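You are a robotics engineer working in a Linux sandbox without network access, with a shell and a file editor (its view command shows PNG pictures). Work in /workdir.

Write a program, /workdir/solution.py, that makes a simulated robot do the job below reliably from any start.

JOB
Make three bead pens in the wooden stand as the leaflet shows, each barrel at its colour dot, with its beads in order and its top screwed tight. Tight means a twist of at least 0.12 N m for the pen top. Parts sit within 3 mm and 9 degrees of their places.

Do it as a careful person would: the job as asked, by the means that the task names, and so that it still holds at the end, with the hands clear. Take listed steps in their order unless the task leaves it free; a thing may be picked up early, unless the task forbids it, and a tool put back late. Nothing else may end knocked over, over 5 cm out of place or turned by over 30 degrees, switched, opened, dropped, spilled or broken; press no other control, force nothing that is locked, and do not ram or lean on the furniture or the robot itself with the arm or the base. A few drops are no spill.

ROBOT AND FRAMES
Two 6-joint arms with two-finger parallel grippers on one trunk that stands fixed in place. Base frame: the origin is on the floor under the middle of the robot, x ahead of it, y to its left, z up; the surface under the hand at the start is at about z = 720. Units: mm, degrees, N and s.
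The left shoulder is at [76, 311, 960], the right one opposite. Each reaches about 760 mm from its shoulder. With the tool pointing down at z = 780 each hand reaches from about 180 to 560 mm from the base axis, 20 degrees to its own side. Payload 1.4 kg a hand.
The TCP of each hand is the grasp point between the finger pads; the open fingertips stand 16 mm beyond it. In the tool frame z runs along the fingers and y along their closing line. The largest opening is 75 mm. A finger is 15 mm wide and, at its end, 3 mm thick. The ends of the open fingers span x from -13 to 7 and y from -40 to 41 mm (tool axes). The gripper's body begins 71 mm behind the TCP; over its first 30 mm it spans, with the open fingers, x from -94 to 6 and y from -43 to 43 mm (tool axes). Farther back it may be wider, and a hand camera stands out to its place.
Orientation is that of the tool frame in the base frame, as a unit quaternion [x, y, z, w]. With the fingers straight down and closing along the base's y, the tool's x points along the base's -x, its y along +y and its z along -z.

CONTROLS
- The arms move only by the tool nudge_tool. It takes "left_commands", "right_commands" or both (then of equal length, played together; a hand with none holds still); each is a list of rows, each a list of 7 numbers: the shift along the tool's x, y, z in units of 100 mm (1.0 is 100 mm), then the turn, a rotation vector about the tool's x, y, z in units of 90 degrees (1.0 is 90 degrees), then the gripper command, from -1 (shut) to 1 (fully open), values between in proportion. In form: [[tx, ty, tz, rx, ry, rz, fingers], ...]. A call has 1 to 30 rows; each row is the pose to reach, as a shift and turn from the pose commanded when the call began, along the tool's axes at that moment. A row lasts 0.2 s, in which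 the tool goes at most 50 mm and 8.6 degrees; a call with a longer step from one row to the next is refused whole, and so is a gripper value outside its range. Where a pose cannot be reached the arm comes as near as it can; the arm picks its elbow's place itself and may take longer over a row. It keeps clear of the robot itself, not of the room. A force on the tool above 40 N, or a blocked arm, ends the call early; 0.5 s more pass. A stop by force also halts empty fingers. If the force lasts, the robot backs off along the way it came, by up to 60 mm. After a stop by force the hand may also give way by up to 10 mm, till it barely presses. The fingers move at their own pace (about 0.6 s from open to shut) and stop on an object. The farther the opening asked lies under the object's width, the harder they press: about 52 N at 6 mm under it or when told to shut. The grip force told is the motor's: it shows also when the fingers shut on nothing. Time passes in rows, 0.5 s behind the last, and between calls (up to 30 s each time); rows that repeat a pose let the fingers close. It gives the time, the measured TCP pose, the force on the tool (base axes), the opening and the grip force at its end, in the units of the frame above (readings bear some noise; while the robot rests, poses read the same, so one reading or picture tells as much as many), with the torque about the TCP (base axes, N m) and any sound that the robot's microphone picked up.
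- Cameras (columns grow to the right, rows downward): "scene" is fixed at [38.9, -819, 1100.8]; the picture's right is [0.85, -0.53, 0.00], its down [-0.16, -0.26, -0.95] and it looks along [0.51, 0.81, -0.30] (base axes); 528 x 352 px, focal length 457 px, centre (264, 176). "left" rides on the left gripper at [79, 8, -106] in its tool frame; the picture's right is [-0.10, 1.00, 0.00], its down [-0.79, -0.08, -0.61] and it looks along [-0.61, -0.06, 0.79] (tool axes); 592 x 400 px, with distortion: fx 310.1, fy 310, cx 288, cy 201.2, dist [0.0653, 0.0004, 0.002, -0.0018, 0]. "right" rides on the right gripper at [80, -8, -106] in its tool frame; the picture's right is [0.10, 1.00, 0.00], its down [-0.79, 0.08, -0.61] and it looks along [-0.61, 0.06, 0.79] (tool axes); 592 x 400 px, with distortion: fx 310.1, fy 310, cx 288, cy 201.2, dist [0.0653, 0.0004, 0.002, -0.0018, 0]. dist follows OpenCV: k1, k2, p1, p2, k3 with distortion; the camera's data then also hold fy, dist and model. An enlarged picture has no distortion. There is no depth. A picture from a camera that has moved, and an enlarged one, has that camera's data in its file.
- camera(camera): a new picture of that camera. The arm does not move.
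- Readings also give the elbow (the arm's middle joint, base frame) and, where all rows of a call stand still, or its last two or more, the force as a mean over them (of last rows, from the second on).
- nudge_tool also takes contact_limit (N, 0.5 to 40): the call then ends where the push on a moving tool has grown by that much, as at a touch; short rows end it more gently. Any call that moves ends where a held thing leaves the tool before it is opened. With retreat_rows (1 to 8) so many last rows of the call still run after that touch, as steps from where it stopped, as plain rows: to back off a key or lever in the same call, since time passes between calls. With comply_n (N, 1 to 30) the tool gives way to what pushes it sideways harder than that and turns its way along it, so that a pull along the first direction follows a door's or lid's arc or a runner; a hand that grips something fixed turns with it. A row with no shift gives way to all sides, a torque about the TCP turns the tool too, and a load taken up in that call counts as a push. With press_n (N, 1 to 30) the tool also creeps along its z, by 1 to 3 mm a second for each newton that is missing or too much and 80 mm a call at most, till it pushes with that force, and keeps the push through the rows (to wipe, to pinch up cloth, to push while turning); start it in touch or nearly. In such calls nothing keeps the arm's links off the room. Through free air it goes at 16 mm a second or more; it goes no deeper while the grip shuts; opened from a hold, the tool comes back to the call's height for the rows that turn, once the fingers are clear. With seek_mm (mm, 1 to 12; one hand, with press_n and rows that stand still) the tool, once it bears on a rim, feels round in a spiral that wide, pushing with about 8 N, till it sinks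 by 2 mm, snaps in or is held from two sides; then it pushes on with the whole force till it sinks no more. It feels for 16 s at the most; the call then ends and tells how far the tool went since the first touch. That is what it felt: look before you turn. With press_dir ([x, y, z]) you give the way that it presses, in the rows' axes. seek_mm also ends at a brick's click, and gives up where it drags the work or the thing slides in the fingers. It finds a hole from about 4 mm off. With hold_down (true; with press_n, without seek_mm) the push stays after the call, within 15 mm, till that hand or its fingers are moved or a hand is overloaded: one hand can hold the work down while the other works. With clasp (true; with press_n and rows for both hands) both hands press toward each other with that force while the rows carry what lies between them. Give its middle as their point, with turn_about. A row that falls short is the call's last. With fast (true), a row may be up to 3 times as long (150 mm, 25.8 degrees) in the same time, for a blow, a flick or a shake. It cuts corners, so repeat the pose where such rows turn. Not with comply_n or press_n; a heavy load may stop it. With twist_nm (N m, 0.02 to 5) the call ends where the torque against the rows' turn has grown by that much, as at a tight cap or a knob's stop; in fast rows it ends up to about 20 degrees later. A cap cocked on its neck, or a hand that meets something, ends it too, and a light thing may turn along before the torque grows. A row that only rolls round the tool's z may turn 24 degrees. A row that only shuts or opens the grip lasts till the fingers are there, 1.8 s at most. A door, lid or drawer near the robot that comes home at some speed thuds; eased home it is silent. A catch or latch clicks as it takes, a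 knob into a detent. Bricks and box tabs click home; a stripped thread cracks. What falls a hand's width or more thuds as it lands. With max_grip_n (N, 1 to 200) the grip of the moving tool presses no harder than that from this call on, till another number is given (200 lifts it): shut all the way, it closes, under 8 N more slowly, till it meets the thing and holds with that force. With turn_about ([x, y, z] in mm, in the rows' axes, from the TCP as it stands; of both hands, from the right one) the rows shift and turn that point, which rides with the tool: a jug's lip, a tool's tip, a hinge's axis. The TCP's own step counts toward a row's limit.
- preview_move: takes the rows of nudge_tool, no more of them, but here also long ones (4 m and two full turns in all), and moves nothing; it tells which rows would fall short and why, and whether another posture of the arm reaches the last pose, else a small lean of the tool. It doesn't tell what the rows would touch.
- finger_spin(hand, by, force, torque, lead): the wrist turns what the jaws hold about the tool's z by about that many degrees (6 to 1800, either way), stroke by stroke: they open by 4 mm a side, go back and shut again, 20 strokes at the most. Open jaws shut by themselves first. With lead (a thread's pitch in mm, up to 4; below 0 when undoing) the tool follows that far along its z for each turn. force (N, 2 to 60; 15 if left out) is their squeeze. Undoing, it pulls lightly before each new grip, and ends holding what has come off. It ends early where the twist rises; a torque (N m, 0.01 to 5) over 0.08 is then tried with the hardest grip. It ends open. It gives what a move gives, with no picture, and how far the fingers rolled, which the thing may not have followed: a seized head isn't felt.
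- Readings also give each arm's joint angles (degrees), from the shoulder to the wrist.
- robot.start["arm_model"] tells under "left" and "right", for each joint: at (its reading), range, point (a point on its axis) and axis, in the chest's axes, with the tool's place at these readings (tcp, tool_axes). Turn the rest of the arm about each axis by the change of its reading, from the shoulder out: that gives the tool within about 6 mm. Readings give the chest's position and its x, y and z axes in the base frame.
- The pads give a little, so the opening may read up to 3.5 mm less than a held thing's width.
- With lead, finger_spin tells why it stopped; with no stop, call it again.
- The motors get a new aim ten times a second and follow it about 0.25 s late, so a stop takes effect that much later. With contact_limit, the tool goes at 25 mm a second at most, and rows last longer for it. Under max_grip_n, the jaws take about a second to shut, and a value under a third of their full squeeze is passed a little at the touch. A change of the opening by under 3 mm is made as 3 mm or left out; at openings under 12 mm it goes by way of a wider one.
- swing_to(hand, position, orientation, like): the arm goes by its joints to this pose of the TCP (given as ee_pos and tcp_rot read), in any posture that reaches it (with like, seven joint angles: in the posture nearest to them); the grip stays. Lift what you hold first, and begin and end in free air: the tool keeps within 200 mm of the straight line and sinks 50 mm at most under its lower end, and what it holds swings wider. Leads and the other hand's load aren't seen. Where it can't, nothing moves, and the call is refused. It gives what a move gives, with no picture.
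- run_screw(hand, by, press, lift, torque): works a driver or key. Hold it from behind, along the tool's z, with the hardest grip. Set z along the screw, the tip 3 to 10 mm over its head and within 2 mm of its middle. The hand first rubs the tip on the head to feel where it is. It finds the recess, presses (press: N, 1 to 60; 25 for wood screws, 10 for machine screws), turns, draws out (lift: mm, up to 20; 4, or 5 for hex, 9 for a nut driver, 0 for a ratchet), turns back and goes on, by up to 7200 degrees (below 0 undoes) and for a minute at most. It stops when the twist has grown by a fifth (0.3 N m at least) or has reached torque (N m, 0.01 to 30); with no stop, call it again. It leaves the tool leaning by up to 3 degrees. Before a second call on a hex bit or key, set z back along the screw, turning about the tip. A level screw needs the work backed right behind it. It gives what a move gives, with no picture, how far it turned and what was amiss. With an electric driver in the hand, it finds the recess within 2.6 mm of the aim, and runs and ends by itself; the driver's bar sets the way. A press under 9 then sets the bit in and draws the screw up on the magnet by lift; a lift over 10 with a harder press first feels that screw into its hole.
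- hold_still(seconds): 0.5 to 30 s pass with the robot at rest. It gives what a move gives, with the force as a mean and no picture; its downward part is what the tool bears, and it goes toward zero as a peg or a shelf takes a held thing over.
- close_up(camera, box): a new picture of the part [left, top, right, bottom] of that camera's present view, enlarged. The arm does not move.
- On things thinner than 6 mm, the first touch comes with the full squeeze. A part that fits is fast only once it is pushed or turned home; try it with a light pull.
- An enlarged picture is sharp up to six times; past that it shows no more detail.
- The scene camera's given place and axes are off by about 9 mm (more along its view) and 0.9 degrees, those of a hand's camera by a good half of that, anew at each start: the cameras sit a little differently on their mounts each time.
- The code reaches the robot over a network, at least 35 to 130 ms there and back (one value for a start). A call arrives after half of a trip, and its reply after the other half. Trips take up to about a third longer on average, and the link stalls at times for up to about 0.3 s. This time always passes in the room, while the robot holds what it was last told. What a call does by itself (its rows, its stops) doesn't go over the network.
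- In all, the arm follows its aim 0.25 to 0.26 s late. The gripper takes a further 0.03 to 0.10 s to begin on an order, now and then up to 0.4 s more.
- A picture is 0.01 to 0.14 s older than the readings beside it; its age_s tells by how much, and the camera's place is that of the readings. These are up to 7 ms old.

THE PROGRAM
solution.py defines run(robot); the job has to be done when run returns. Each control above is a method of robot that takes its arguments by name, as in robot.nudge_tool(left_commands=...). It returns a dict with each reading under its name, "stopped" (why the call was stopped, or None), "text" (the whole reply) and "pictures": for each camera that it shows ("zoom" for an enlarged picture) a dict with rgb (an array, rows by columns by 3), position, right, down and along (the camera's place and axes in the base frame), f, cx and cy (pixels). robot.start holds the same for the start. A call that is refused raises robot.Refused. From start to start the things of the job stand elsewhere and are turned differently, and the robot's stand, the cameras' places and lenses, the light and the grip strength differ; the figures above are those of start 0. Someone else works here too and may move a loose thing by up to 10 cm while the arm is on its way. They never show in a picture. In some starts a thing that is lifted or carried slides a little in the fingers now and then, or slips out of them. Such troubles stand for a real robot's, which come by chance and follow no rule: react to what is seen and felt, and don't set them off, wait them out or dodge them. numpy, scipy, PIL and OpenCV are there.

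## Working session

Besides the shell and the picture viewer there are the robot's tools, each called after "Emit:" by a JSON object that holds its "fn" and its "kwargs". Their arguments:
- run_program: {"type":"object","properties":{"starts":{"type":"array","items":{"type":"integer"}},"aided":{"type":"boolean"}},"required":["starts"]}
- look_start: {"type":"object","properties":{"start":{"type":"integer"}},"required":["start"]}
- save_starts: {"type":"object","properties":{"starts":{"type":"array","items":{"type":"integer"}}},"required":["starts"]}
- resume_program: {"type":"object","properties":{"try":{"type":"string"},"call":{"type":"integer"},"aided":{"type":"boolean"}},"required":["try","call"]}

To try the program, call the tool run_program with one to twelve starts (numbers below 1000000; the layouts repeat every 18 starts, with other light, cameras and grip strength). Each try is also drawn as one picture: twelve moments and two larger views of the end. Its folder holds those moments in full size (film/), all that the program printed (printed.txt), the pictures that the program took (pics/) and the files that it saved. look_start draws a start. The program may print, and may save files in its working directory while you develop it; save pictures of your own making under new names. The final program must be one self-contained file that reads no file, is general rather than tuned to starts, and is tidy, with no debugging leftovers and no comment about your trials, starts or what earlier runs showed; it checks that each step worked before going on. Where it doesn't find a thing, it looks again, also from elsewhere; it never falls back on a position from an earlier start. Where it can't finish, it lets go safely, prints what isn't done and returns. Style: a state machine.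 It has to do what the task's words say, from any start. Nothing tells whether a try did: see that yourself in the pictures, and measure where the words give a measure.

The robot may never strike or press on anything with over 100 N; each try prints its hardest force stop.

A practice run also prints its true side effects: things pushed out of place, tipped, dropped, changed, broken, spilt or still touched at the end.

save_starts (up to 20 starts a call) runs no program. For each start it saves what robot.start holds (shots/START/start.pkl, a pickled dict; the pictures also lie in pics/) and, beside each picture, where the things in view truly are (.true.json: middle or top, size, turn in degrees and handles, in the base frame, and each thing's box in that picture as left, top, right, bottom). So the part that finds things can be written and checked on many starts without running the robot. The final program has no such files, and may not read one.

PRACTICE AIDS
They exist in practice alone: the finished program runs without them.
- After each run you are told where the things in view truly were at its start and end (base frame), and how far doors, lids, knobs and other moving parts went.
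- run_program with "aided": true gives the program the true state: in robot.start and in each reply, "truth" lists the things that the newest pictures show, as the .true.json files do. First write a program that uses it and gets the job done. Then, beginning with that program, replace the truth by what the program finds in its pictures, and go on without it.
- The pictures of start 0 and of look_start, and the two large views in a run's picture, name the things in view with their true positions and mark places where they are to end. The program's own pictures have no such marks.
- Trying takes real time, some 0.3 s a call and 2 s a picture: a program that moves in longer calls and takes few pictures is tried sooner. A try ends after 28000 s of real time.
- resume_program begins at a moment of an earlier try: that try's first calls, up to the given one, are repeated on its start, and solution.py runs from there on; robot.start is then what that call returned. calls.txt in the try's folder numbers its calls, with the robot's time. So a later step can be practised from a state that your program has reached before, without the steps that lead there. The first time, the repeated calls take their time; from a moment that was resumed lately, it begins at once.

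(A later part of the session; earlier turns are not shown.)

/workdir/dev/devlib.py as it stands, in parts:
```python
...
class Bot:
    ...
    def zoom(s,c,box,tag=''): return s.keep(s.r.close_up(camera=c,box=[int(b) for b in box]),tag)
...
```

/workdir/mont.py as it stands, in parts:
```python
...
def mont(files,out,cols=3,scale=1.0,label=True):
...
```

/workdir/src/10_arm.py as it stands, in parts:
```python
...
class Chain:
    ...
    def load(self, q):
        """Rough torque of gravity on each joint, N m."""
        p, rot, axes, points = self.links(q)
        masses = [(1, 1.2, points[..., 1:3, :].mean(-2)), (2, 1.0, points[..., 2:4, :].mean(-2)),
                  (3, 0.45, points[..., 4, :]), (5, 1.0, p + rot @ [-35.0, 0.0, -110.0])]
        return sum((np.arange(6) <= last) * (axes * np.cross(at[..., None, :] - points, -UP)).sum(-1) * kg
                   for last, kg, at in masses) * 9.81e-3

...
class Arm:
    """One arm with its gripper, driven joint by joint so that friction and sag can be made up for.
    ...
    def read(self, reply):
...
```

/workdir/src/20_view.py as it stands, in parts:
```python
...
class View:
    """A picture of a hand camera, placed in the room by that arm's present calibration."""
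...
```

```bash
cd /workdir && cat src/10_arm.py && cat dev/hooks.py dev/t_survey.py dev/devlib.py mont.py
```

```text
# ---------------------------------------------------------------- arms

JOINTS = [0, 1, 3, 4, 5, 6]
BACKLASH = np.array([0.15, 0.04, 0.03, 0.03, 0.07, 0.05])
FRICTION_LAG = np.array([0.40, 1.20, 0.70, 0.85, 0.70, 0.70])
PULSE_LIMIT = np.array([0.0, 0.55, 0.45, 0.55, 0.55, 0.55])
FULL_OPENING = 75.0


class Chain:
    """Kinematics of one arm; every method takes one set of joint angles or many."""

    def __init__(self, model, chest, chest_axes):
        self.zero = np.array(model["at"])[JOINTS]
        self.limits = np.array(model["range"])[JOINTS]
        self.points = chest + np.array(model["point"])[JOINTS] @ chest_axes
        self.axes = unit(np.array(model["axis"])[JOINTS] @ chest_axes)
        self.tcp = chest + np.array(model["tcp"]) @ chest_axes
        self.tool = Rotation.from_matrix((np.array(model["tool_axes"]) @ chest_axes).T).as_matrix()
        self.base = self.points[0] * [1, 1, 0]

    def links(self, q):
        rot, shift = np.broadcast_to(np.eye(3), q.shape[:-1] + (3, 3)), 0.0
        axes, points = [], []
        for j in range(6):
            axes.append(rot @ self.axes[j])
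            points.append(rot @ self.points[j] + shift)
            rot = rot @ turn(self.axes[j], q[..., j] - self.zero[j])
            shift = points[j] - rot @ self.points[j]
        return rot @ self.tcp + shift, rot @ self.tool, np.stack(axes, -2), np.stack(points, -2)

    def pose(self, q):
        return self.links(q)[:2]

    def jacobian(self, q, point=np.zeros(3)):
        """Shift (mm) of a point of the tool and turn (degrees) of the tool per degree of each joint."""
        p, rot, axes, points = self.links(q)
        arms = (p + rot @ point)[..., None, :] - points
        return np.concatenate([np.radians(np.cross(axes, arms)), axes], -1).swapaxes(-1, -2)

    def load(self, q):
        """Rough torque of gravity on each joint, N m."""
        p, rot, axes, points = self.links(q)
        masses = [(1, 1.2, points[..., 1:3, :].mean(-2)), (2, 1.0, points[..., 2:4, :].mean(-2)),
                  (3, 0.45, points[..., 4, :]), (5, 1.0, p + rot @ [-35.0, 0.0, -110.0])]
        return sum((np.arange(6) <= last) * (axes * np.cross(at[..., None, :] - points, -UP)).sum(-1) * kg
                   for last, kg, at in masses) * 9.81e-3

    def solve(self, p, rot):
        """Elbow-up joint angles for tool poses, and by how much they miss."""
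        p, rot = np.asarray(p, float), np.asarray(rot, float)
        shape = np.broadcast_shapes(p.shape[:-1], rot.shape[:-2])
        q = np.broadcast_to([0.0, 25.0, 95.0, 30.0, 90.0, 0.0], shape + (6,)).copy()
        q[..., 0] = self.axes[0, 2] * heading(p - 120 * rot[..., 2] - self.base)
        weight = np.array([1, 1, 1, 4, 4, 4.0])
        for _ in range(40):
            at, axes = self.pose(q)
            twist = rotvec((rot @ axes.swapaxes(-1, -2)).reshape(-1, 3, 3)).reshape(shape + (3,))
            miss = np.concatenate([p - at, twist], -1) * weight
            if np.abs(miss).max() < 0.01:
                break
            jac = self.jacobian(q) * weight[:, None]
            normal = jac.swapaxes(-1, -2) @ jac + 0.02 * np.eye(6)
            step = np.linalg.solve(normal, jac.swapaxes(-1, -2) @ miss[..., None])[..., 0]
            step *= 25 / np.maximum(np.abs(step).max(-1, keepdims=True), 25)
            q = np.clip(q + step, self.limits[:, 0], self.limits[:, 1])
        return q, np.linalg.norm(miss, axis=-1)


class Arm:
    """One arm with its gripper, driven joint by joint so that friction and sag can be made up for.

    q are the joint readings, aim the commanded joint angles, and errors the
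    calibrated differences between the readings and the true arm.
    """

    # Joint offsets, joint flex, tool shift, camera shift, camera turn.
    USUAL_ERRORS = np.r_[np.zeros(6), 0, 0.04, 0.04, 0.3, 0.3, 0, np.zeros(9)]
    ERROR_SPREAD = np.r_[[0.7, 0.8, 1.0, 2.0, 2.0, 2.5], [1e-3, 0.05, 0.05, 0.4, 0.6, 1e-3],
                         [0.8] * 3, [6.0] * 3, [0.8] * 3]

    def __init__(self, robot, side):
        self.robot, self.side = robot, side
        start = robot.start
        self.chain = Chain(start["arm_model"][side], np.array(start["chest position"]),
                           np.array(start["chest axes"]))
        picture = start["pictures"][side]
        self.lens = {key: picture[key] for key in ("f", "cx", "cy")}
        self.frame_size = np.array(picture["rgb"].shape[1::-1])
        self.mount_at = self.chain.tool.T @ (picture["position"] - self.chain.tcp)
        self.mount_axes = self.chain.tool.T @ camera_axes(picture)
        self.errors = self.USUAL_ERRORS.copy()
        self.lag = np.array([-FRICTION_LAG, FRICTION_LAG])
        self.kick = np.zeros((2, 6))
        self.slack = np.zeros(6)
        self.q = self.chain.zero.copy()
        self.aim = self.q.copy()
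        self.in_step = False
        self.read(start)
        self.opening = self.width

    # ---- readings

    def read(self, reply):
        self.reply = reply
        self.width = reply[self.side + "_grip_width"]
        self.squeeze = reply[self.side + "_grip_force"]
        self.force = np.array(reply[self.side + "_force"])
        angles = np.array(reply[self.side + "_joint angles"])[JOINTS]
        axes = Rotation.from_quat(reply[self.side + "_tcp_rot"]).as_matrix()
        self.note(self.fit_joints(angles, np.array(reply[self.side + "_ee_pos"]), axes, 0.04))

    def fit_joints(self, angles, p, axes, angle_noise):
        at, rot = self.chain.pose(angles)
        design = np.vstack([self.chain.jacobian(angles) / 0.06, np.eye(6) / angle_noise])
        miss = np.r_[p - at, rotvec(axes @ rot.T), np.zeros(6)] / 0.06
        return angles + np.linalg.lstsq(design, miss, rcond=None)[0]

    def note(self, q):
        self.slack = np.clip(self.slack + q - self.q, -BACKLASH, BACKLASH)
        self.q = q

    def bend(self, q, errors=None):
        errors = self.errors if errors is None else errors
        return errors[:6] + errors[6:12] * self.chain.load(q)

    def true_pose(self, q, errors=None):
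        errors = self.errors if errors is None else errors
        p, rot = self.chain.pose(q + self.bend(q, errors))
        return p + rot @ errors[12:15], rot

    def camera_pose(self, q, errors=None):
        errors = self.errors if errors is None else errors
        p, rot = self.true_pose(q, errors)
        return p + rot @ (self.mount_at + errors[15:18]), rot @ self.mount_axes @ spin(errors[18:21])

    def pose(self):
        return self.true_pose(self.q - self.slack)

    def locate(self, point):
        p, rot = self.pose()
        return p + rot @ point

    def joints_for(self, p, rot):
        q, miss = self.chain.solve(p - rot @ self.errors[12:15], rot)
        return q - self.bend(q), miss

    # ---- commands

    def rows(self, aims):
        p0, rot0 = self.chain.pose(self.aim)
        p, rot = self.chain.pose(np.asarray(aims))
        jaws = np.full(len(p), np.clip(2 * self.opening / FULL_OPENING - 1, -1, 1))
        return np.c_[(p - p0) @ rot0 / 100, rotvec(rot0.T @ rot) / 90, jaws].tolist()

    def resync(self):
        """Makes the commanded pose known again, after a call that ended early or fell short."""
        aim = self.q + self.lag.mean(0)
        p, rot = self.chain.pose(aim)
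        try:
            self.read(self.robot.swing_to(hand=self.side, position=p.tolist(),
                                          orientation=Rotation.from_matrix(rot).as_quat().tolist(),
                                          like=np.insert(aim, 2, 0).tolist()))
        except self.robot.Refused:
            pass
        self.aim, self.in_step = aim, True

    def play(self, aims, **options):
        """Runs the joint aims as rows; tells whether all of them were reached."""
        if not self.in_step:
            self.resync()
        aims = np.clip(aims, self.chain.limits[:, 0] + 0.2, self.chain.limits[:, 1] - 0.2)
        rows, last = [], self.aim
        for aim in aims:
            (p0, p1), (rot0, rot1) = self.chain.pose(np.array([last, aim]))
            count = int(max(np.linalg.norm(p1 - p0) / 45, np.linalg.norm(rotvec(rot0.T @ rot1)) / 7.8)) + 1
            rows += [last + (aim - last) * k / count for k in range(1, count + 1)]
            last = aim
        for first in range(0, len(rows), 30):
            batch = rows[first:first + 30]
            reply = self.robot.nudge_tool(**{self.side + "_commands": self.rows(batch)}, **options)
            self.aim = batch[-1]
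            self.read(reply)
            if reply["stopped"] or "out of reach" in reply["text"]:
                self.in_step = False
                return False
        return True

    def follow(self, path, **options):
        """Follows a joint path, leading each joint by its friction lag."""
        aims, at, way = [], self.q.copy(), np.zeros(6)
        for q in path:
            moves = np.abs(q - at) > 0.2
            way = np.where(moves, np.sign(q - at), way)
            at = np.where(moves, q, at)
            aims.append(q + self.lead(way))
        before = self.q
        if not self.play(aims + [aims[-1]] * 2, **options):
            return False
        for j in np.flatnonzero(way):
            if len(path) < 3 or abs(path[-1][j] - path[-3][j]) > 0.3:
                if abs(self.q[j] - before[j]) > 0.3:
                    self.learn(j, way[j], self.aim[j] - self.q[j], 0.4)
                    self.slack[j] = way[j] * BACKLASH[j]
        return True

    def lead(self, way):
        return self.lag.mean(0) + way * (self.lag[1] - self.lag[0]) / 2

    def learn(self, j, way, lag, rate):
        change = rate * np.clip(lag - self.lag[int(way > 0), j], -0.8, 0.8)
        self.lag[int(way > 0), j] += change
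        self.lag[int(way < 0), j] += change / 2
        middle, half = self.lag[:, j].mean(), np.ptp(self.lag[:, j]) / 2
        self.lag[:, j] = middle + np.array([-1, 1]) * np.clip(half, 0.5 * FRICTION_LAG[j], 1.7 * FRICTION_LAG[j])

    def resting_aim(self):
        """The nearest aim at which no joint is about to slip."""
        middle, half = self.lag.mean(0), (self.lag[1] - self.lag[0]) / 2
        return self.q + middle + np.clip(self.aim - self.q - middle, -0.3 * half, 0.3 * half)

    def trim(self, step):
        """Turns joints by small steps: a short pulse makes a stuck joint slip only a little."""
        way, before = np.sign(step), self.q
        side = (way > 0).astype(int), np.arange(6)
        rest, edge = self.resting_aim(), self.q + self.lead(way)
        large = np.abs(step) > PULSE_LIMIT
        small = (way != 0) & ~large
        pulse = rest + (edge + way * self.kick[side] + step - rest) / 0.62
        held = np.where(large, edge + step - 0.08 * way * FRICTION_LAG, rest)
        after = np.where(large, edge + step - 0.4 * way * FRICTION_LAG, rest + step / 2)
        aims = [held] * (3 * large.any()) + [np.where(small, pulse, held), after, after]
        if not self.play(aims):
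            return False
        moved = (self.q - before) * way
        for j in np.flatnonzero(large):
            self.learn(j, way[j], held[j] - self.q[j], 0.5)
        short = np.where(moved < 0.04, 0.18, np.clip(0.6 * (np.abs(step) - moved), -0.25, 0.1))
        self.kick[side] = np.clip(self.kick[side] + small * short, -0.6, 0.8)
        for j in np.flatnonzero((way == 0) & (np.abs(self.q - before) > 0.12)):
            self.lag[:, j] -= np.clip(self.q[j] - before[j], -0.25, 0.25)
        return True

    def settle(self, goal, axes, point=np.zeros(3), way=UP, across=0.6, along=1.0, tries=14):
        """Brings a point of the tool to goal, within one tolerance along way and one across it."""
        scale = np.eye(6) / 2.5
        scale[:3, :3] = np.outer(way, way) / along + (np.eye(3) - np.outer(way, way)) / across
        effort = np.array([5.0, 2.5, 2.5, 0.8, 0.6, 1.0])
        least = np.array([0.25, 0.08, 0.12, 0.04, 0.04, 0.4])
        for _ in range(tries):
            p, rot = self.pose()
            miss = scale @ np.r_[goal - p - rot @ point, rotvec(axes @ rot.T)]
            rise = miss[:3] @ way
            if max(np.linalg.norm(miss[:3] - rise * way), abs(rise), np.abs(miss[3:]).max() / 1.3) < 1:
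                return True
            jac = scale @ self.chain.jacobian(self.q, point)
            free = np.ones(6, bool)
            while True:
                step = np.linalg.solve((jac * free).T @ (jac * free) + np.diag(0.1 * effort ** 2),
                                       (jac * free).T @ miss)
                worth = np.where(free, np.abs(step) / least, np.inf)
                if worth.min() > 1 or free.sum() == 1:
                    break
                free[worth.argmin()] = False
            if not self.trim(step + np.sign(step) * BACKLASH - free * self.slack):
                return False
        return False

    def route(self, stops, pace=25.0):
        """Joint path through (position, yaw, tilt) stops, curving round the arm's base."""
        def polar(p, yaw, tilt):
            out = p - self.chain.base
            return np.array([np.hypot(*out[:2]), heading(out), p[2], wrap(yaw - heading(out)), tilt])

        p, rot = self.pose()
        last, knots = polar(p, *yaw_and_tilt(rot)), []
        for stop in stops:
            knot = polar(*stop)
            change = knot - last
            length = np.linalg.norm([change[0], np.radians(change[1]) * knot[0], change[2]])
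            count = int(max(length / pace, np.hypot(change[1] + change[3], change[4]) / 5.5)) + 1
            knots += [last + change * k / count for k in range(1, count + 1)]
            last = knot
        radius, azimuth, z, yaw, tilt = np.array(knots).T
        points = self.chain.base + radius[:, None] * level(azimuth) + z[:, None] * UP
        return self.joints_for(points, attitude(azimuth + yaw, tilt))[0]

    def go(self, *stops, pace=25.0, **options):
        return self.follow(self.route(stops, pace), **options)

    def grip(self, opening, **options):
        self.opening = opening
        return self.play([self.resting_aim()] * 3, **options)

    # ---- pictures

    def look(self, zoom=1.0, at=None, centre=None):
        """A picture without distortion, enlarged round a point of the room or a pixel of the full view."""
        half = self.frame_size / zoom / 2
        if at is not None:
            p, axes = self.camera_pose(self.q - self.slack)
            local = (at - p) @ axes
            centre = [self.lens["cx"], self.lens["cy"]] + self.lens["f"] * local[:2] / max(local[2], 1.0)
        centre = np.clip(half if centre is None else centre, half, self.frame_size - half)
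        box = np.rint(np.r_[centre - half, centre + half]).astype(int).tolist()
        picture = self.robot.close_up(camera=self.side, box=box)["pictures"]["zoom"]
        return View(self, self.q - self.slack, picture)


def camera_axes(picture):
    return Rotation.from_matrix(np.c_[picture["right"], picture["down"], picture["along"]]).as_matrix()

import pickle,time,os
np.set_printoptions(precision=2,suppress=True,linewidth=160)
VIEWS=[]
_vi=View.__init__
def _vinit(self,arm,q,picture):
    _vi(self,arm,q,picture)
    VIEWS.append(dict(side=arm.side,q=q.copy(),errors=arm.errors.copy(),width=arm.width,pic={k:v for k,v in picture.items() if k!='rgb'},t=arm.reply['time_s'],tag=TAG[0]))
View.__init__=_vinit
TAG=['']
def save_log(robot,**more):
    pickle.dump(dict(views=VIEWS,start=robot.start,**more),open('log.pkl','wb'))
def run(robot):
    A={h:Arm(robot,h) for h in ('left','right')}
    for h,sg in (('left',1),('right',-1)):
        A[h].go((np.array([250,400*sg,950.]),0,0))
    for h,sg in (('left',1),('right',-1)):
        a=A[h]
        a.opening=75
        a.go((np.array([330,300*sg,900.]),0,0))
        TAG[0]='tips'; a.look(2.4,centre=np.array([288,170.]))
        a.opening=0
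        for x,y,z,t in ((240,120,945,0),(310,120,965,15),(470,140,965,15),(480,400,965,15),(310,400,965,15),(240,400,945,0)):
            a.go((np.array([x,y*sg,z*1.]),0,t))
            TAG[0]='wide'; a.look()
            TAG[0]='tile'
            for cx in (172,412): a.look(2.4,centre=np.array([cx,0.]))
            print(h,a.in_step,a.pose()[0])
    save_log(robot)
import numpy as np, pickle, time
from scipy.spatial.transform import Rotation as Rot
np.set_printoptions(precision=2,suppress=True,linewidth=160)
DOWN=np.array([[-1.,0,0],[0,1,0],[0,0,-1]])
def rz(d): return Rot.from_euler('z',d,degrees=True).as_matrix()
def ry(d): return Rot.from_euler('y',d,degrees=True).as_matrix()
def rx(d): return Rot.from_euler('x',d,degrees=True).as_matrix()
class Bot:
    def __init__(s,robot):
        s.r=robot; s.last=robot.start; s.g={'left':1.,'right':1.}; s.log=[]
        for h in s.g: s.g[h]=min(1,s.last[h+'_grip_width']/37.5-1) if s.last[h+'_grip_force']<5 else -1
    def upd(s,r):
        if 'left_ee_pos' in r: s.last=r
        return r
    def pose(s,h):
        return np.array(s.last[h+'_ee_pos']),Rot.from_quat(s.last[h+'_tcp_rot']).as_matrix()
    def rel(s,h,d,rv=(0,0,0),g=None,step=30,hold=0,n=None,**kw):
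        p,R=s.pose(h); d=R.T@np.array(d,float); rv=R.T@np.array(rv,float)
        if g is not None: s.g[h]=g
        n=n or int(max(1,np.ceil(np.linalg.norm(d)/step),np.ceil(np.linalg.norm(rv)/8)))
        rows=[[*(d*k/n/100),*(rv*k/n/90),s.g[h]] for k in range(1,n+1)]
        rows+=[rows[-1]]*hold
        return s.upd(s.r.nudge_tool(**{h+'_commands':[[float(v) for v in r] for r in rows]},**kw))
    def goto(s,h,p1,R1=None,**kw):
        p,R=s.pose(h)
        rv=Rot.from_matrix(R1@R.T).as_rotvec(degrees=True) if R1 is not None else (0,0,0)
        return s.rel(h,np.array(p1)-p,rv,**kw)
    def show(s,h,tag=''):
        p,R=s.pose(h); l=s.last
        print(tag,l['time_s'],h,p,Rot.from_matrix(R@DOWN.T).as_rotvec(degrees=True),'F',l[h+'_force'],'T',l[h+'_ft_torque'],'w',l[h+'_grip_width'],l[h+'_grip_force'],l[h+'_joint angles'],l['stopped'])
    def keep(s,r,tag=''):
        s.log.append((tag,{k:v for k,v in r.items()},{k:v for k,v in s.last.items() if k!='pictures'})); return r
    def pic(s,c,tag=''): return s.keep(s.upd(s.r.camera(camera=c)),tag)
    def zoom(s,c,box,tag=''): return s.keep(s.r.close_up(camera=c,box=[int(b) for b in box]),tag)
    def save(s): pickle.dump(s.log,open('log.pkl','wb'))
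class Kin:
    def __init__(s,m,chest=(0,0,960.)):
        k=[0,1,3,4,5,6]
        s.at=np.array(m['at'])[k]; s.rng=np.array(m['range'])[k]
        s.pt=np.array(m['point'])[k]+chest; ax=np.array(m['axis'])[k]; s.ax=ax/np.linalg.norm(ax,axis=1)[:,None]
        s.tcp=np.array(m['tcp'])+chest; s.R=Rot.from_matrix(np.array(m['tool_axes']).T).as_matrix()
    def fk(s,q):
        R=np.eye(3); t=np.zeros(3); A=[];P=[]
        for i in range(6):
            A.append(R@s.ax[i]); P.append(R@s.pt[i]+t)
            Q=Rot.from_rotvec(s.ax[i]*np.radians(q[i]-s.at[i])).as_matrix()
            t=t+R@(s.pt[i]-Q@s.pt[i]); R=R@Q
        p=R@s.tcp+t; A=np.array(A);P=np.array(P)
        J=np.vstack([np.cross(A,p-P).T*np.pi/180,A.T])
        return p,R@s.R,J
    def ik(s,p,R,q=None):
        q=np.array(s.at if q is None else q,float)
        for i in range(60):
            p0,R0,J=s.fk(q)
            e=np.r_[p-p0,3*Rot.from_matrix(R@R0.T).as_rotvec(degrees=True)]
            if np.abs(e).max()<.02: break
            J[3:]*=3
            dq=np.linalg.solve(J.T@J+.05*np.eye(6),J.T@e); dq*=min(1,20/np.abs(dq).max())
            q=np.clip(q+dq,s.rng[:,0],s.rng[:,1])
        return q,np.linalg.norm(e)
def tool(yaw,tilt): return rz(yaw)@ry(-tilt)@DOWN
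import sys
from PIL import Image, ImageDraw
def mont(files,out,cols=3,scale=1.0,label=True):
    ims=[Image.open(f).convert('RGB') for f in files]
    ims=[i.resize((int(i.width*scale),int(i.height*scale)),Image.LANCZOS) if scale!=1 else i for i in ims]
    w=max(i.width for i in ims);h=max(i.height for i in ims)
    rows=(len(ims)+cols-1)//cols
    W=Image.new('RGB',(w*cols,h*rows))
    d=ImageDraw.Draw(W)
    for k,i in enumerate(ims):
        W.paste(i,(k%cols*w,k//cols*h))
        if label: d.text((k%cols*w+2,k//cols*h+2),files[k].split('/')[-1][:-4],fill=(255,0,0))
    W.save(out)
if __name__=='__main__':
    mont(sys.argv[4:],sys.argv[1],int(sys.argv[2]),float(sys.argv[3]))
```

```bash
cd /workdir && ls runs/011_start0 runs/011_start0/pics && cat shots/0/*.true.json | head -c 5000; ls shots/0; cat runs/011_start0/printed.txt
```

```text
runs/011_start0:
calls.txt
film
film.png
log.pkl
pics
printed.txt
solution.py

runs/011_start0/pics:
000_left.json
000_left.png
000_right.json
000_right.png
000_scene.json
000_scene.png
007_zoom.json
007_zoom.png
010_zoom.json
010_zoom.png
011_zoom.json
011_zoom.png
012_zoom.json
012_zoom.png
014_zoom.json
014_zoom.png
015_zoom.json
015_zoom.png
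016_zoom.json
016_zoom.png
018_zoom.json
018_zoom.png
020_zoom.json
020_zoom.png
021_zoom.json
021_zoom.png
023_zoom.json
023_zoom.png
024_zoom.json
024_zoom.png
025_zoom.json
025_zoom.png
028_zoom.json
028_zoom.png
029_zoom.json
029_zoom.png
030_zoom.json
030_zoom.png
032_zoom.json
032_zoom.png
033_zoom.json
033_zoom.png
034_zoom.json
034_zoom.png
036_zoom.json
036_zoom.png
039_zoom.json
039_zoom.png
040_zoom.json
040_zoom.png
041_zoom.json
041_zoom.png
043_zoom.json
043_zoom.png
044_zoom.json
044_zoom.png
045_zoom.json
045_zoom.png
047_zoom.json
047_zoom.png
049_zoom.json
049_zoom.png
050_zoom.json
050_zoom.png
052_zoom.json
052_zoom.png
053_zoom.json
053_zoom.png
054_zoom.json
054_zoom.png
057_zoom.json
057_zoom.png
058_zoom.json
058_zoom.png
059_zoom.json
059_zoom.png
061_zoom.json
061_zoom.png
062_zoom.json
062_zoom.png
063_zoom.json
063_zoom.png
pics
start.pkl
left True [238.32 120.55 945.96]
left True [308.74 119.9  961.17]
left True [469.89 143.25 965.86]
left True [482.42 402.14 961.4 ]
left True [307.94 398.09 966.52]
left True [239.67 398.97 946.  ]
right True [ 238.51 -120.91  945.79]
right True [ 309.15 -120.63  962.27]
right True [ 468.5  -138.55  963.05]
right True [ 481.2  -400.03  961.12]
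right True [ 309.18 -399.73  966.81]
right True [ 238.56 -400.51  946.49]cat: 'shots/0/*.true.json': No such file or directory
```

View /workdir/start0/pics/000_scene.png

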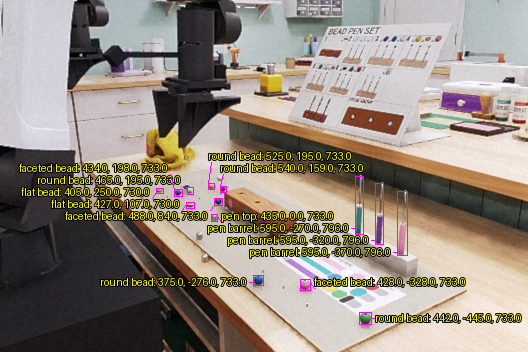

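```bash
cd /workdir && ls shots/0/pics && python3 -c "
import json,glob
for f in sorted(glob.glob('shots/0/pics/*.true.json')):
    d=json.load(open(f)); print(f); print(json.dumps(d)[:900])
"; cat runs/011_start0/calls.txt | head -20; P=runs/011_start0/pics; python3 mont.py /tmp/m.png 3 0.9 $P/010_zoom.png $P/011_zoom.png $P/012_zoom.png $P/014_zoom.png $P/015_zoom.png $P/016_zoom.png $P/018_zoom.png $P/020_zoom.png $P/021_zoom.png $P/023_zoom.png $P/024_zoom.png $P/025_zoom.png
```

```text
000_left.json
000_left.png
000_left.true.json
000_right.json
000_right.png
000_right.true.json
000_scene.json
000_scene.png
000_scene.true.json
shots/0/pics/000_left.true.json
{"time_s": 0.0, "things": [{"name": "pen barrel", "centre": [595.0, -370.0, 796.0], "size": [10.0, 10.0, 140.0], "yaw": -90.0, "tilt": 0, "foot_top_z": [726.0, 866.0]}, {"name": "round bead", "centre": [465.0, 195.0, 733.0], "size": [16.0, 16.0, 14.0], "yaw": -90.0, "tilt": 0, "foot_top_z": [726.0, 740.0], "box": [122, 209, 134, 219]}, {"name": "faceted bead", "centre": [428.0, -328.0, 733.0], "size": [16.0, 18.0, 14.0], "yaw": 148.0, "tilt": 0, "foot_top_z": [726.0, 740.0]}, {"name": "flat bead", "centre": [405.0, 250.0, 730.0], "size": [18.0, 18.0, 8.0], "yaw": -90.0, "tilt": 0, "foot_top_z": [726.0, 734.0], "box": [141, 171, 155, 184]}, {"name": "round bead", "centre": [540.0, 159.0, 733.0], "size": [16.0, 16.0, 14.0], "yaw": -65.0, "tilt": 0, "foot_top_z": [726.0, 740.0]}, {"name": "pen barrel", "centre": [595.0, -270.0, 796.0], "size": [10.0, 10.0, 140.0], "yaw": -90.0, "tilt": 0, "
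shots/0/pics/000_right.true.json
{"time_s": 0.0, "things": [{"name": "pen barrel", "centre": [595.0, -370.0, 796.0], "size": [10.0, 10.0, 140.0], "yaw": -90.0, "tilt": 0, "foot_top_z": [726.0, 866.0]}, {"name": "round bead", "centre": [465.0, 195.0, 733.0], "size": [16.0, 16.0, 14.0], "yaw": -90.0, "tilt": 0, "foot_top_z": [726.0, 740.0], "box": [497, 213, 512, 225]}, {"name": "faceted bead", "centre": [428.0, -328.0, 733.0], "size": [16.0, 18.0, 14.0], "yaw": 148.0, "tilt": 0, "foot_top_z": [726.0, 740.0], "box": [100, 159, 118, 175]}, {"name": "flat bead", "centre": [405.0, 250.0, 730.0], "size": [18.0, 18.0, 8.0], "yaw": -90.0, "tilt": 0, "foot_top_z": [726.0, 734.0], "box": [561, 177, 579, 191]}, {"name": "round bead", "centre": [540.0, 159.0, 733.0], "size": [16.0, 16.0, 14.0], "yaw": -65.0, "tilt": 0, "foot_top_z": [726.0, 740.0], "box": [451, 250, 463, 261]}, {"name": "pen barrel", "centre": [595.0, -270.0, 796.0
shots/0/pics/000_scene.true.json
{"time_s": 0.0, "things": [{"name": "pen barrel", "centre": [595.0, -370.0, 796.0], "size": [10.0, 10.0, 140.0], "yaw": -90.0, "tilt": 0, "foot_top_z": [726.0, 866.0], "box": [397, 191, 407, 255]}, {"name": "round bead", "centre": [465.0, 195.0, 733.0], "size": [16.0, 16.0, 14.0], "yaw": -90.0, "tilt": 0, "foot_top_z": [726.0, 740.0], "box": [187, 187, 193, 194]}, {"name": "faceted bead", "centre": [428.0, -328.0, 733.0], "size": [16.0, 18.0, 14.0], "yaw": 148.0, "tilt": 0, "foot_top_z": [726.0, 740.0], "box": [300, 279, 310, 290]}, {"name": "flat bead", "centre": [405.0, 250.0, 730.0], "size": [18.0, 18.0, 8.0], "yaw": -90.0, "tilt": 0, "foot_top_z": [726.0, 734.0], "box": [156, 188, 163, 193]}, {"name": "round bead", "centre": [540.0, 159.0, 733.0], "size": [16.0, 16.0, 14.0], "yaw": -65.0, "tilt": 0, "foot_top_z": [726.0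, 740.0], "box": [220, 186, 226, 192]}, {"name": "pen barrel", "c
1 0.8 s swing_to
2 2.7 s nudge_tool
3 3.5 s swing_to
4 6.5 s nudge_tool
5 8.9 s nudge_tool
6 9.1 s close_up
7 11.9 s nudge_tool
8 12.0 s close_up
9 12.1 s close_up
10 12.2 s close_up
11 14.0 s nudge_tool
12 14.1 s close_up
13 14.2 s close_up
14 14.3 s close_up
15 16.8 s nudge_tool
16 16.9 s close_up
17 17.0 s close_up
18 17.1 s close_up
19 20.3 s nudge_tool
20 20.4 s close_up
```

View /tmp/m.png

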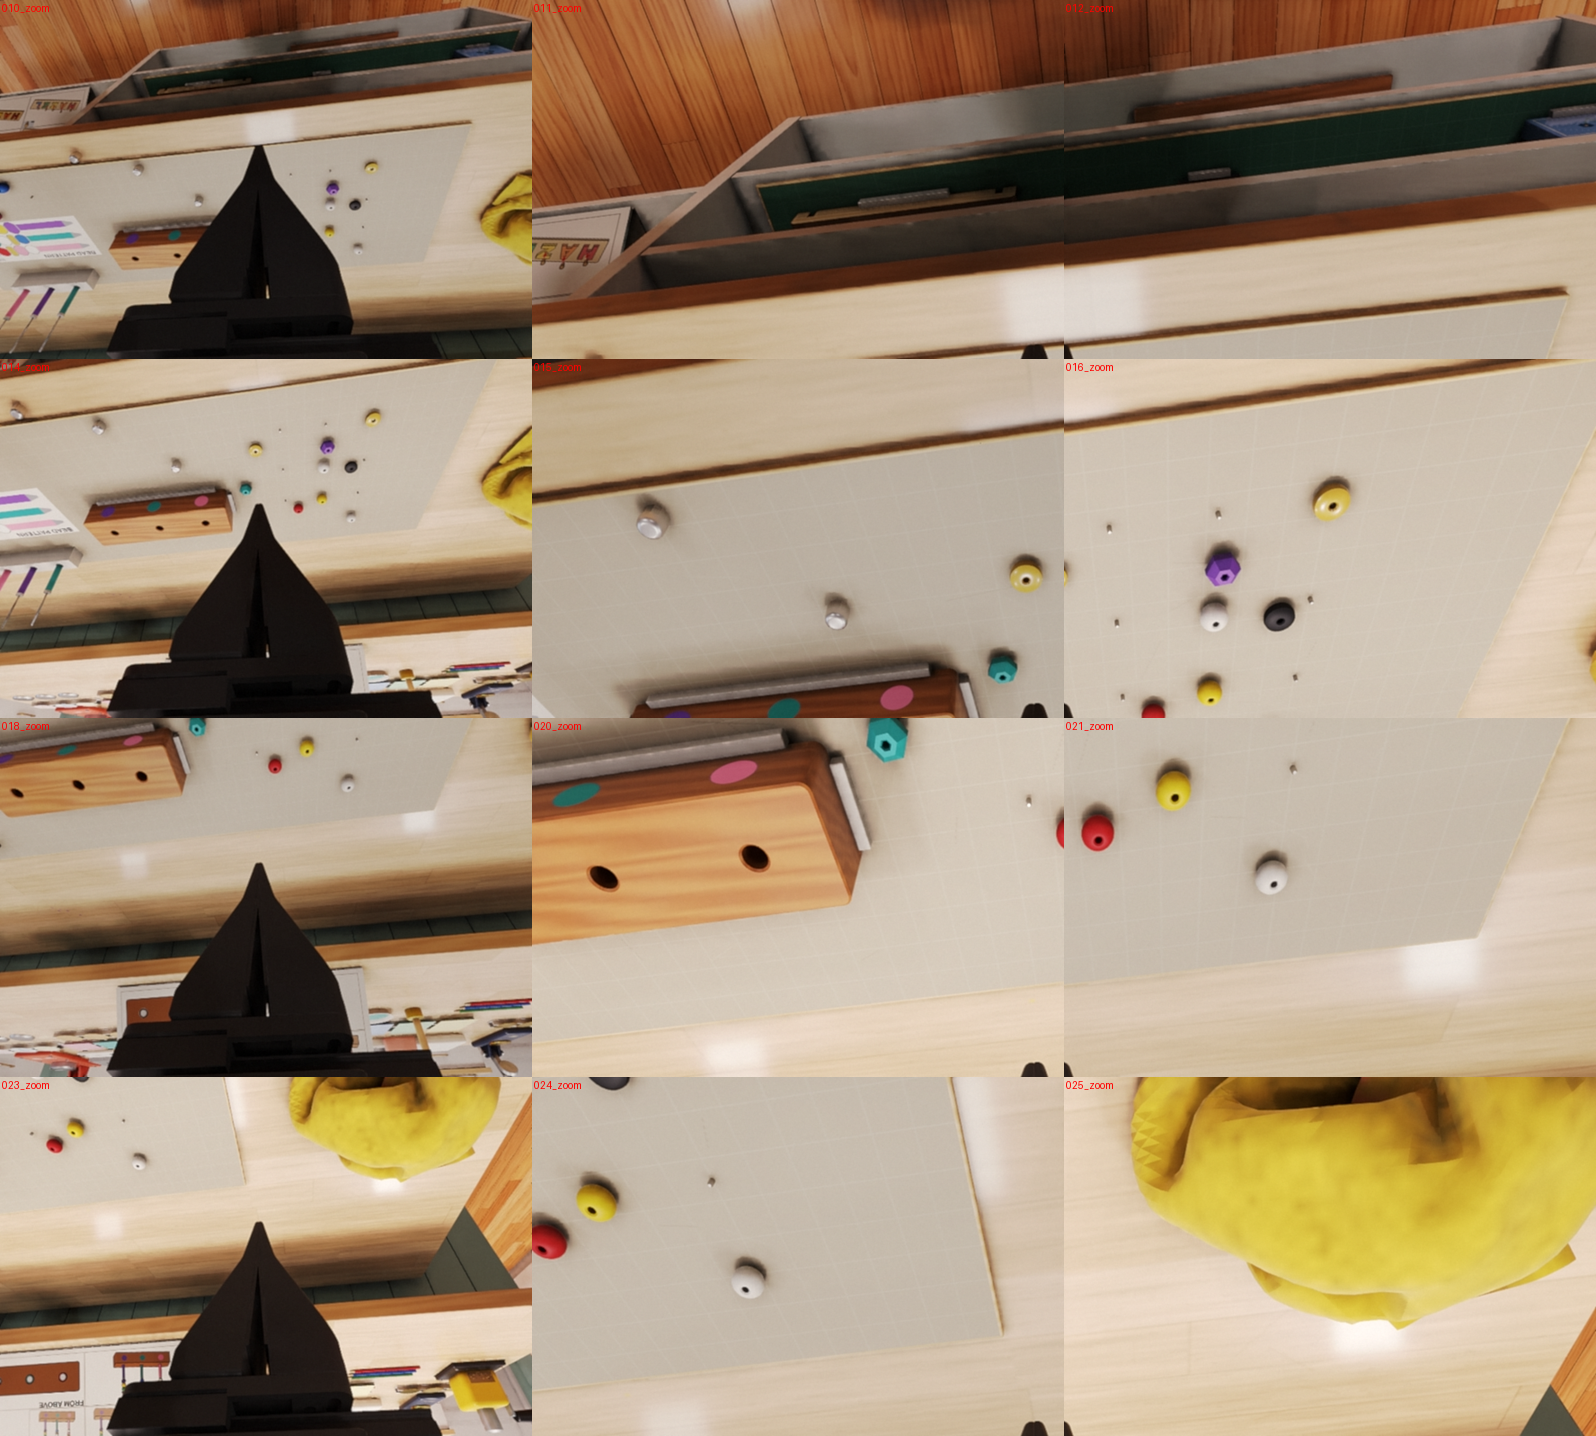

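```bash
cd /workdir && cat > dev/data.py <<'EOF'
import sys,pickle,glob,json,os
import numpy as np
from PIL import Image
sys.path.insert(0,'/workdir')
def build(extra=()):
    src=''.join(open(f).read() for f in sorted(glob.glob('/workdir/src/[0-8]*.py'))+list(extra))
    open('/tmp/S_%d.py'%os.getpid(),'w').write(src)
    import importlib.util
    sp=importlib.util.spec_from_file_location('S','/tmp/S_%d.py'%os.getpid()); m=importlib.util.module_from_spec(sp); sys.modules['S']=m; sp.loader.exec_module(m)
    return m
class Fake:
    class Refused(Exception): pass
    def __init__(s,start): s.start=start
def truth(n):
    out={}
    for f in glob.glob('/workdir/shots/%d/pics/*.true.json'%(n%18)):
        for t in json.load(open(f))['things']:
            out[(t['name'],tuple(t['centre']))]=t
    return list(out.values())
def load(S,folder,own=False):
    L=pickle.load(open(folder+'/log.pkl','rb'))
    robot=Fake(L['start'])
    arms={h:S.Arm(robot,h) for h in ('left','right')}
    files=sorted(glob.glob(folder+'/pics/*_zoom.png'),key=lambda f:int(os.path.basename(f).split('_')[0]))
    views=[]
    for f,v in zip(files[-len(L['views']):],L['views']):
        pic=dict(v['pic'],rgb=np.array(Image.open(f).convert('RGB')))
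        if own: arms[v['side']].errors=v['errors']
        w=S.View(arms[v['side']],v['q'],pic); w.tag=v['tag']; w.file=f; w.width=v['width']; w.meta=v
        views.append(w)
    return L,arms,views
EOF
python3 - <<'EOF'
import sys; sys.path.insert(0,'/workdir/dev'); sys.path.insert(0,'/workdir')
from data import *
from mont import mont
S=build()
fs=[]
for n in (2,3,5,9,13,15,16,17):
    L,arms,views=load(S,'/workdir/runs/011_start%d'%n)
    w=[v for v in views if v.tag=='wide']
    fs+=[w[1].file,w[7].file]
    print(n,len(truth(n)))
mont(fs,'/tmp/m.png',4,0.8)
EOF
```

```text
2 16
3 16
5 16
9 16
13 16
15 16
16 16
17 16
```

View /tmp/m.png

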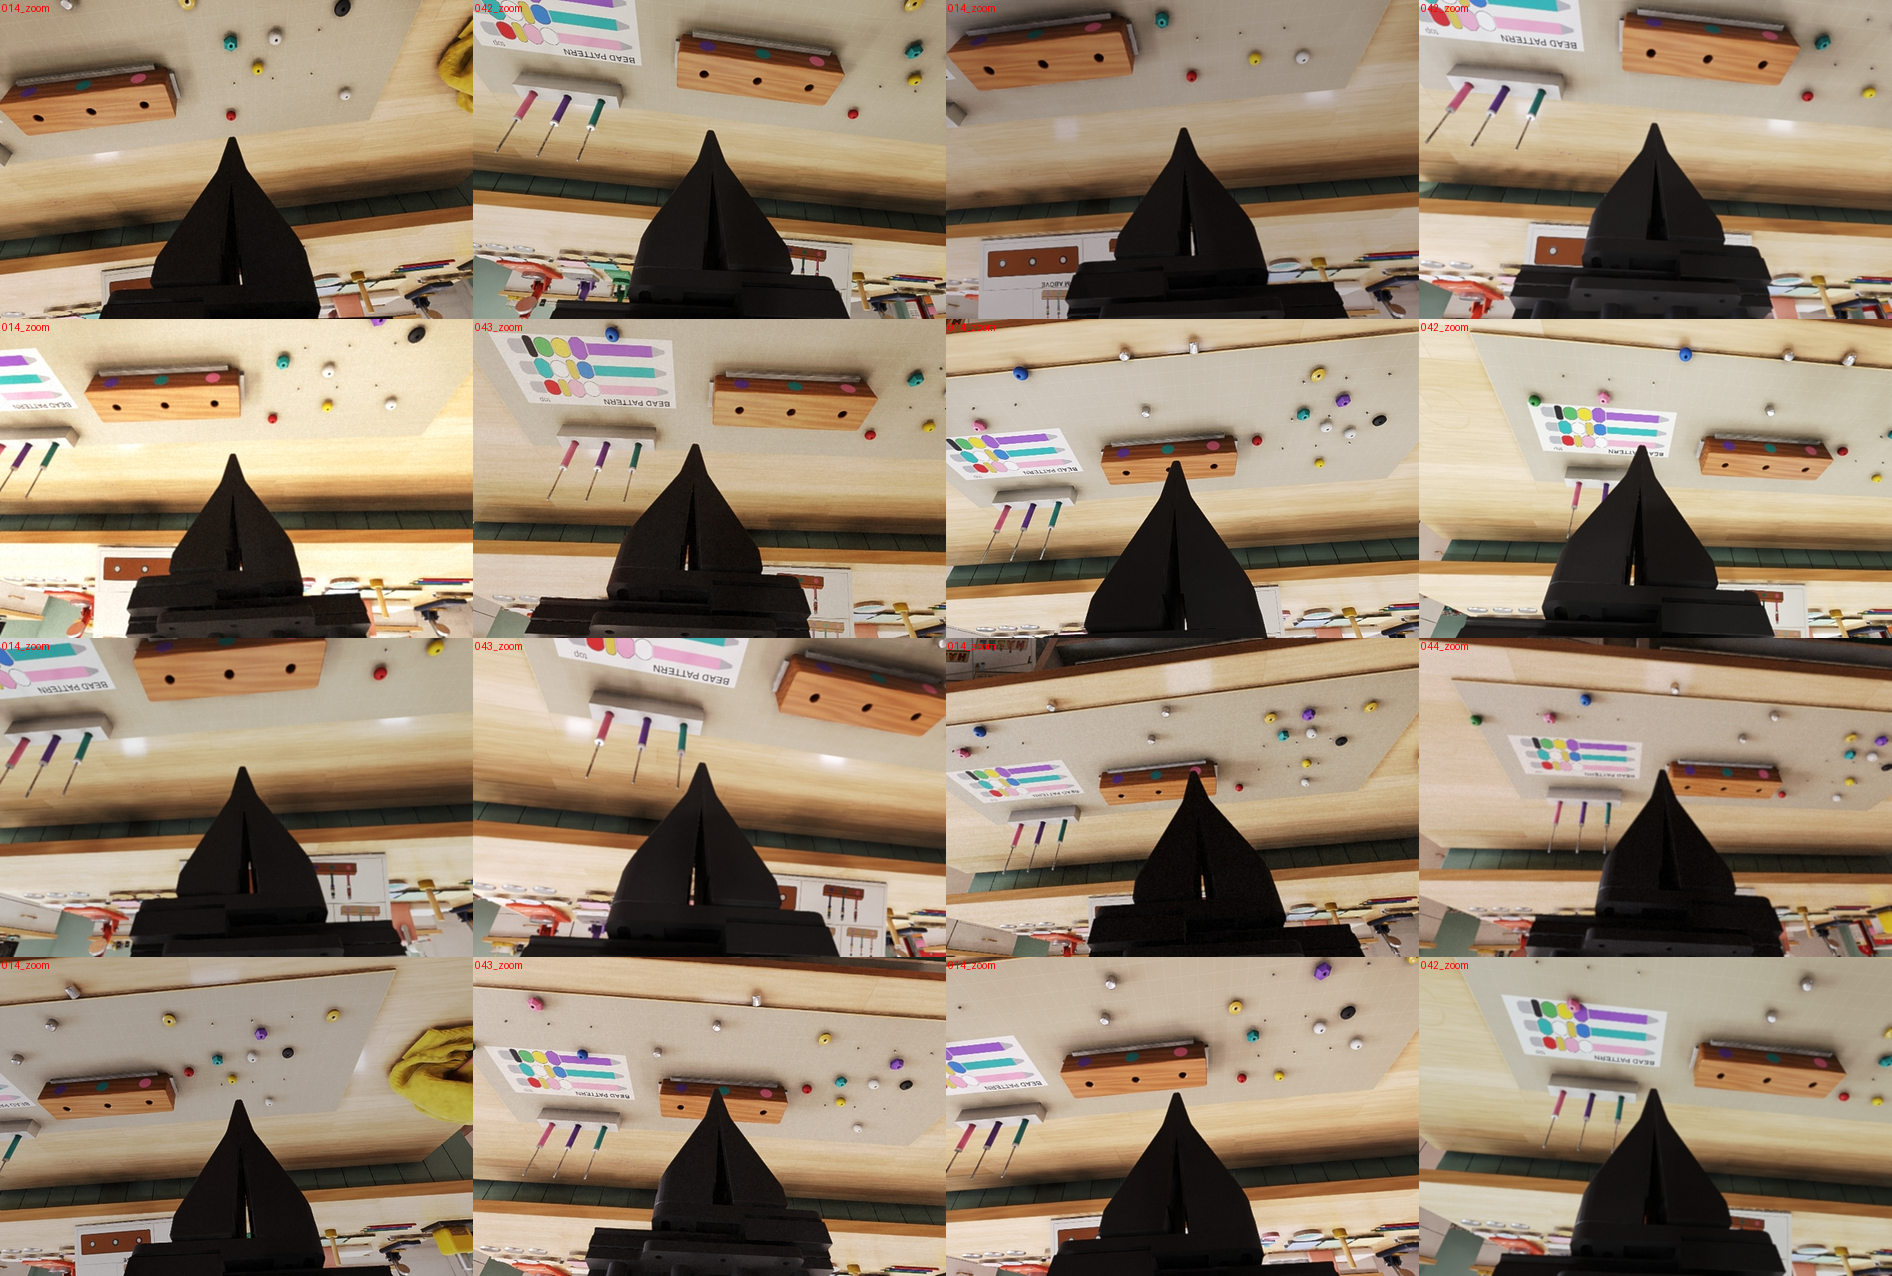

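```bash
cd /workdir && for d in runs/00[2-9]* runs/010*; do echo -n "$d: "; python3 - "$d" <<'EOF'
import sys,glob,json,os
print([(os.path.basename(f)[:3],round(json.load(open(f)).get('f',0)/310,1)) for f in sorted(glob.glob(sys.argv[1]+'/pics/*zoom.json'))][:14])
EOF
done; cat runs/011_start0/pics/011_zoom.json; cat dev/an2.py | head -50
```

```text
runs/002_start1: []
runs/003_start0: [('001', 4.0), ('002', 8.6), ('003', 8.6), ('004', 8.6), ('005', 8.6), ('006', 4.9), ('007', 4.3), ('008', 4.9), ('009', 2.9), ('010', 2.2), ('011', 3.1)]
runs/004_start0: []
runs/005_start0: []
runs/006_start0: []
runs/007_start0: [('003', 6.0), ('004', 2.5), ('009', 4.0), ('013', 4.0), ('016', 4.0), ('021', 4.0)]
runs/008_start0: []
runs/008_start8: []
runs/009_start0: [('007', 3.0), ('012', 3.0), ('014', 4.0), ('019', 3.7)]
runs/009_start1: [('007', 3.0), ('012', 3.0), ('014', 4.0), ('018', 3.3)]
runs/009_start4: [('007', 3.0), ('012', 3.0), ('014', 4.0), ('019', 3.2)]
runs/009_start8: [('007', 3.0), ('012', 3.0), ('014', 4.0), ('018', 3.5)]
runs/010_start0: []
runs/010_start1: []
runs/010_start2: []
{"position": [158.8, 127.9, 1054.0], "right": [0.0999, 0.9949, -0.009], "down": [0.7877, -0.0736, 0.6116], "along": [0.6078, -0.0681, -0.7911], "f": 756.2, "cx": 567.5, "cy": 479.9, "age_s": 0.019}exec(open('an1.py').read().split('def blobs')[0])
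D=pickle.load(open('cal.pkl','rb'))
for s in (0,8):
    K=Kin(pickle.load(open(f'../shots/{s}/start.pkl','rb'))['arm_model']['left']); obs=D[s]
    X0=np.array(sum(W[s].values(),[]),float); cls=sum([[k]*len(v) for k,v in W[s].items()],[])
    p,R,_=K.fk(obs[0]['q']); c=obs[0]['c']; mp=R.T@(c['position']-p); mR=R.T@np.c_[c['right'],c['down'],c['along']]; print(mp)
    def grav(q):
        # gravity torque (N m) of rough link masses
        R=np.eye(3);t=np.zeros(3);A=[];Pt=[]
        for i in range(6):
            A.append(R@K.ax[i]);Pt.append(R@K.pt[i]+t); Q=Rot.from_rotvec(K.ax[i]*np.radians(q[i]-K.at[i])).as_matrix(); t=t+R@(K.pt[i]-Q@K.pt[i]); R=R@Q
        tcp=R@K.tcp+t; Rt=R@K.R
        ms=[(1,1.2,(Pt[1]+Pt[2])/2),(2,1.,(Pt[2]+Pt[3])/2),(3,.45,Pt[4]),(5,1.,tcp+Rt@[-35,0,-110])]
        return np.array([sum(m*A[j]@np.cross(c-Pt[j],[0,0,-9.81])/1000 for k,m,c in ms if k>=j) for j in range(6)])
    for o in obs: o['g']=grav(o['q'])
    def cam(x,o):
        p,R,_=K.fk(o['q']+x[:6]+x[12:18]*o['g']+x[18:24]*np.sign(o['dq'])+x[24:30]*np.tanh(o['g']/.1))
        return p+R@(mp+x[6:9]),R@mR@Rot.from_rotvec(np.radians(x[9:12])).as_matrix()
    def match(x,th):
        X=X0+np.c_[x[30:42].reshape(-1,2),np.zeros(6)]
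        for o in obs:
            pos,R=cam(x,o); U=P(o['c'],X,pos,R); o['m']=[]; o['u']=[]
            for i,k in enumerate(cls):
                B=np.array(o['b'][k]).reshape(-1,3)
                if not len(B): continue
                rr=310*8/np.linalg.norm(X[i]-pos); d=np.linalg.norm(B[:,:2]-U[i],axis=1)+100*(abs(B[:,2]/rr-1)>.25)
                if d.min()<th: o['m'].append(i); o['u'].append(B[d.argmin(),:2])
    def res(x,sg):
        X=X0+np.c_[x[30:42].reshape(-1,2),np.zeros(6)]
        return np.concatenate([(P(o['c'],X[o['m']],*cam(x,o))-o['u']).ravel() for o in obs if o['m']]+[x/sg*.5])
    x=np.zeros(42)
    base=np.r_[[3]*6,[6]*3,[1]*3,[1e-3]*18,[.5]*12]
    for th in (45,20,8):
        match(x,th); r=least_squares(res,x,args=(base,),loss='soft_l1',max_nfev=8); x=r.x
    for name,idx in (('offs',[]),('flex',range(12,18)),('flex+lashdir',range(12,24)),('flex+lashgrav',list(range(12,18))+list(range(24,30)))):
        sg=base.copy(); sg[list(idx)]=1
        x1=x.copy()
        for _ in range(2):
            match(x1,6); r=least_squares(res,x1,args=(sg,),loss='soft_l1',max_nfev=10); x1=r.x
        e=r.fun[:-42].reshape(-1,2)
        print(s,name,len(e),'med px',np.median(abs(e),0),'p90',np.percentile(abs(e),90,axis=0)); print('   off',x1[:6],'mount',x1[6:12],'\n   flex',x1[12:18],'lash',x1[18:24],x1[24:30])
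    print('g range',np.min([o['g'] for o in obs],0),np.max([o['g'] for o in obs],0))
```

```bash
cd /workdir && python3 mont.py /tmp/m.png 3 1.0 runs/009_start0/pics/014_zoom.png runs/009_start0/pics/019_zoom.png runs/009_start1/pics/014_zoom.png runs/007_start0/pics/009_zoom.png runs/007_start0/pics/016_zoom.png runs/007_start0/pics/021_zoom.png
```

```text
(no output)
```

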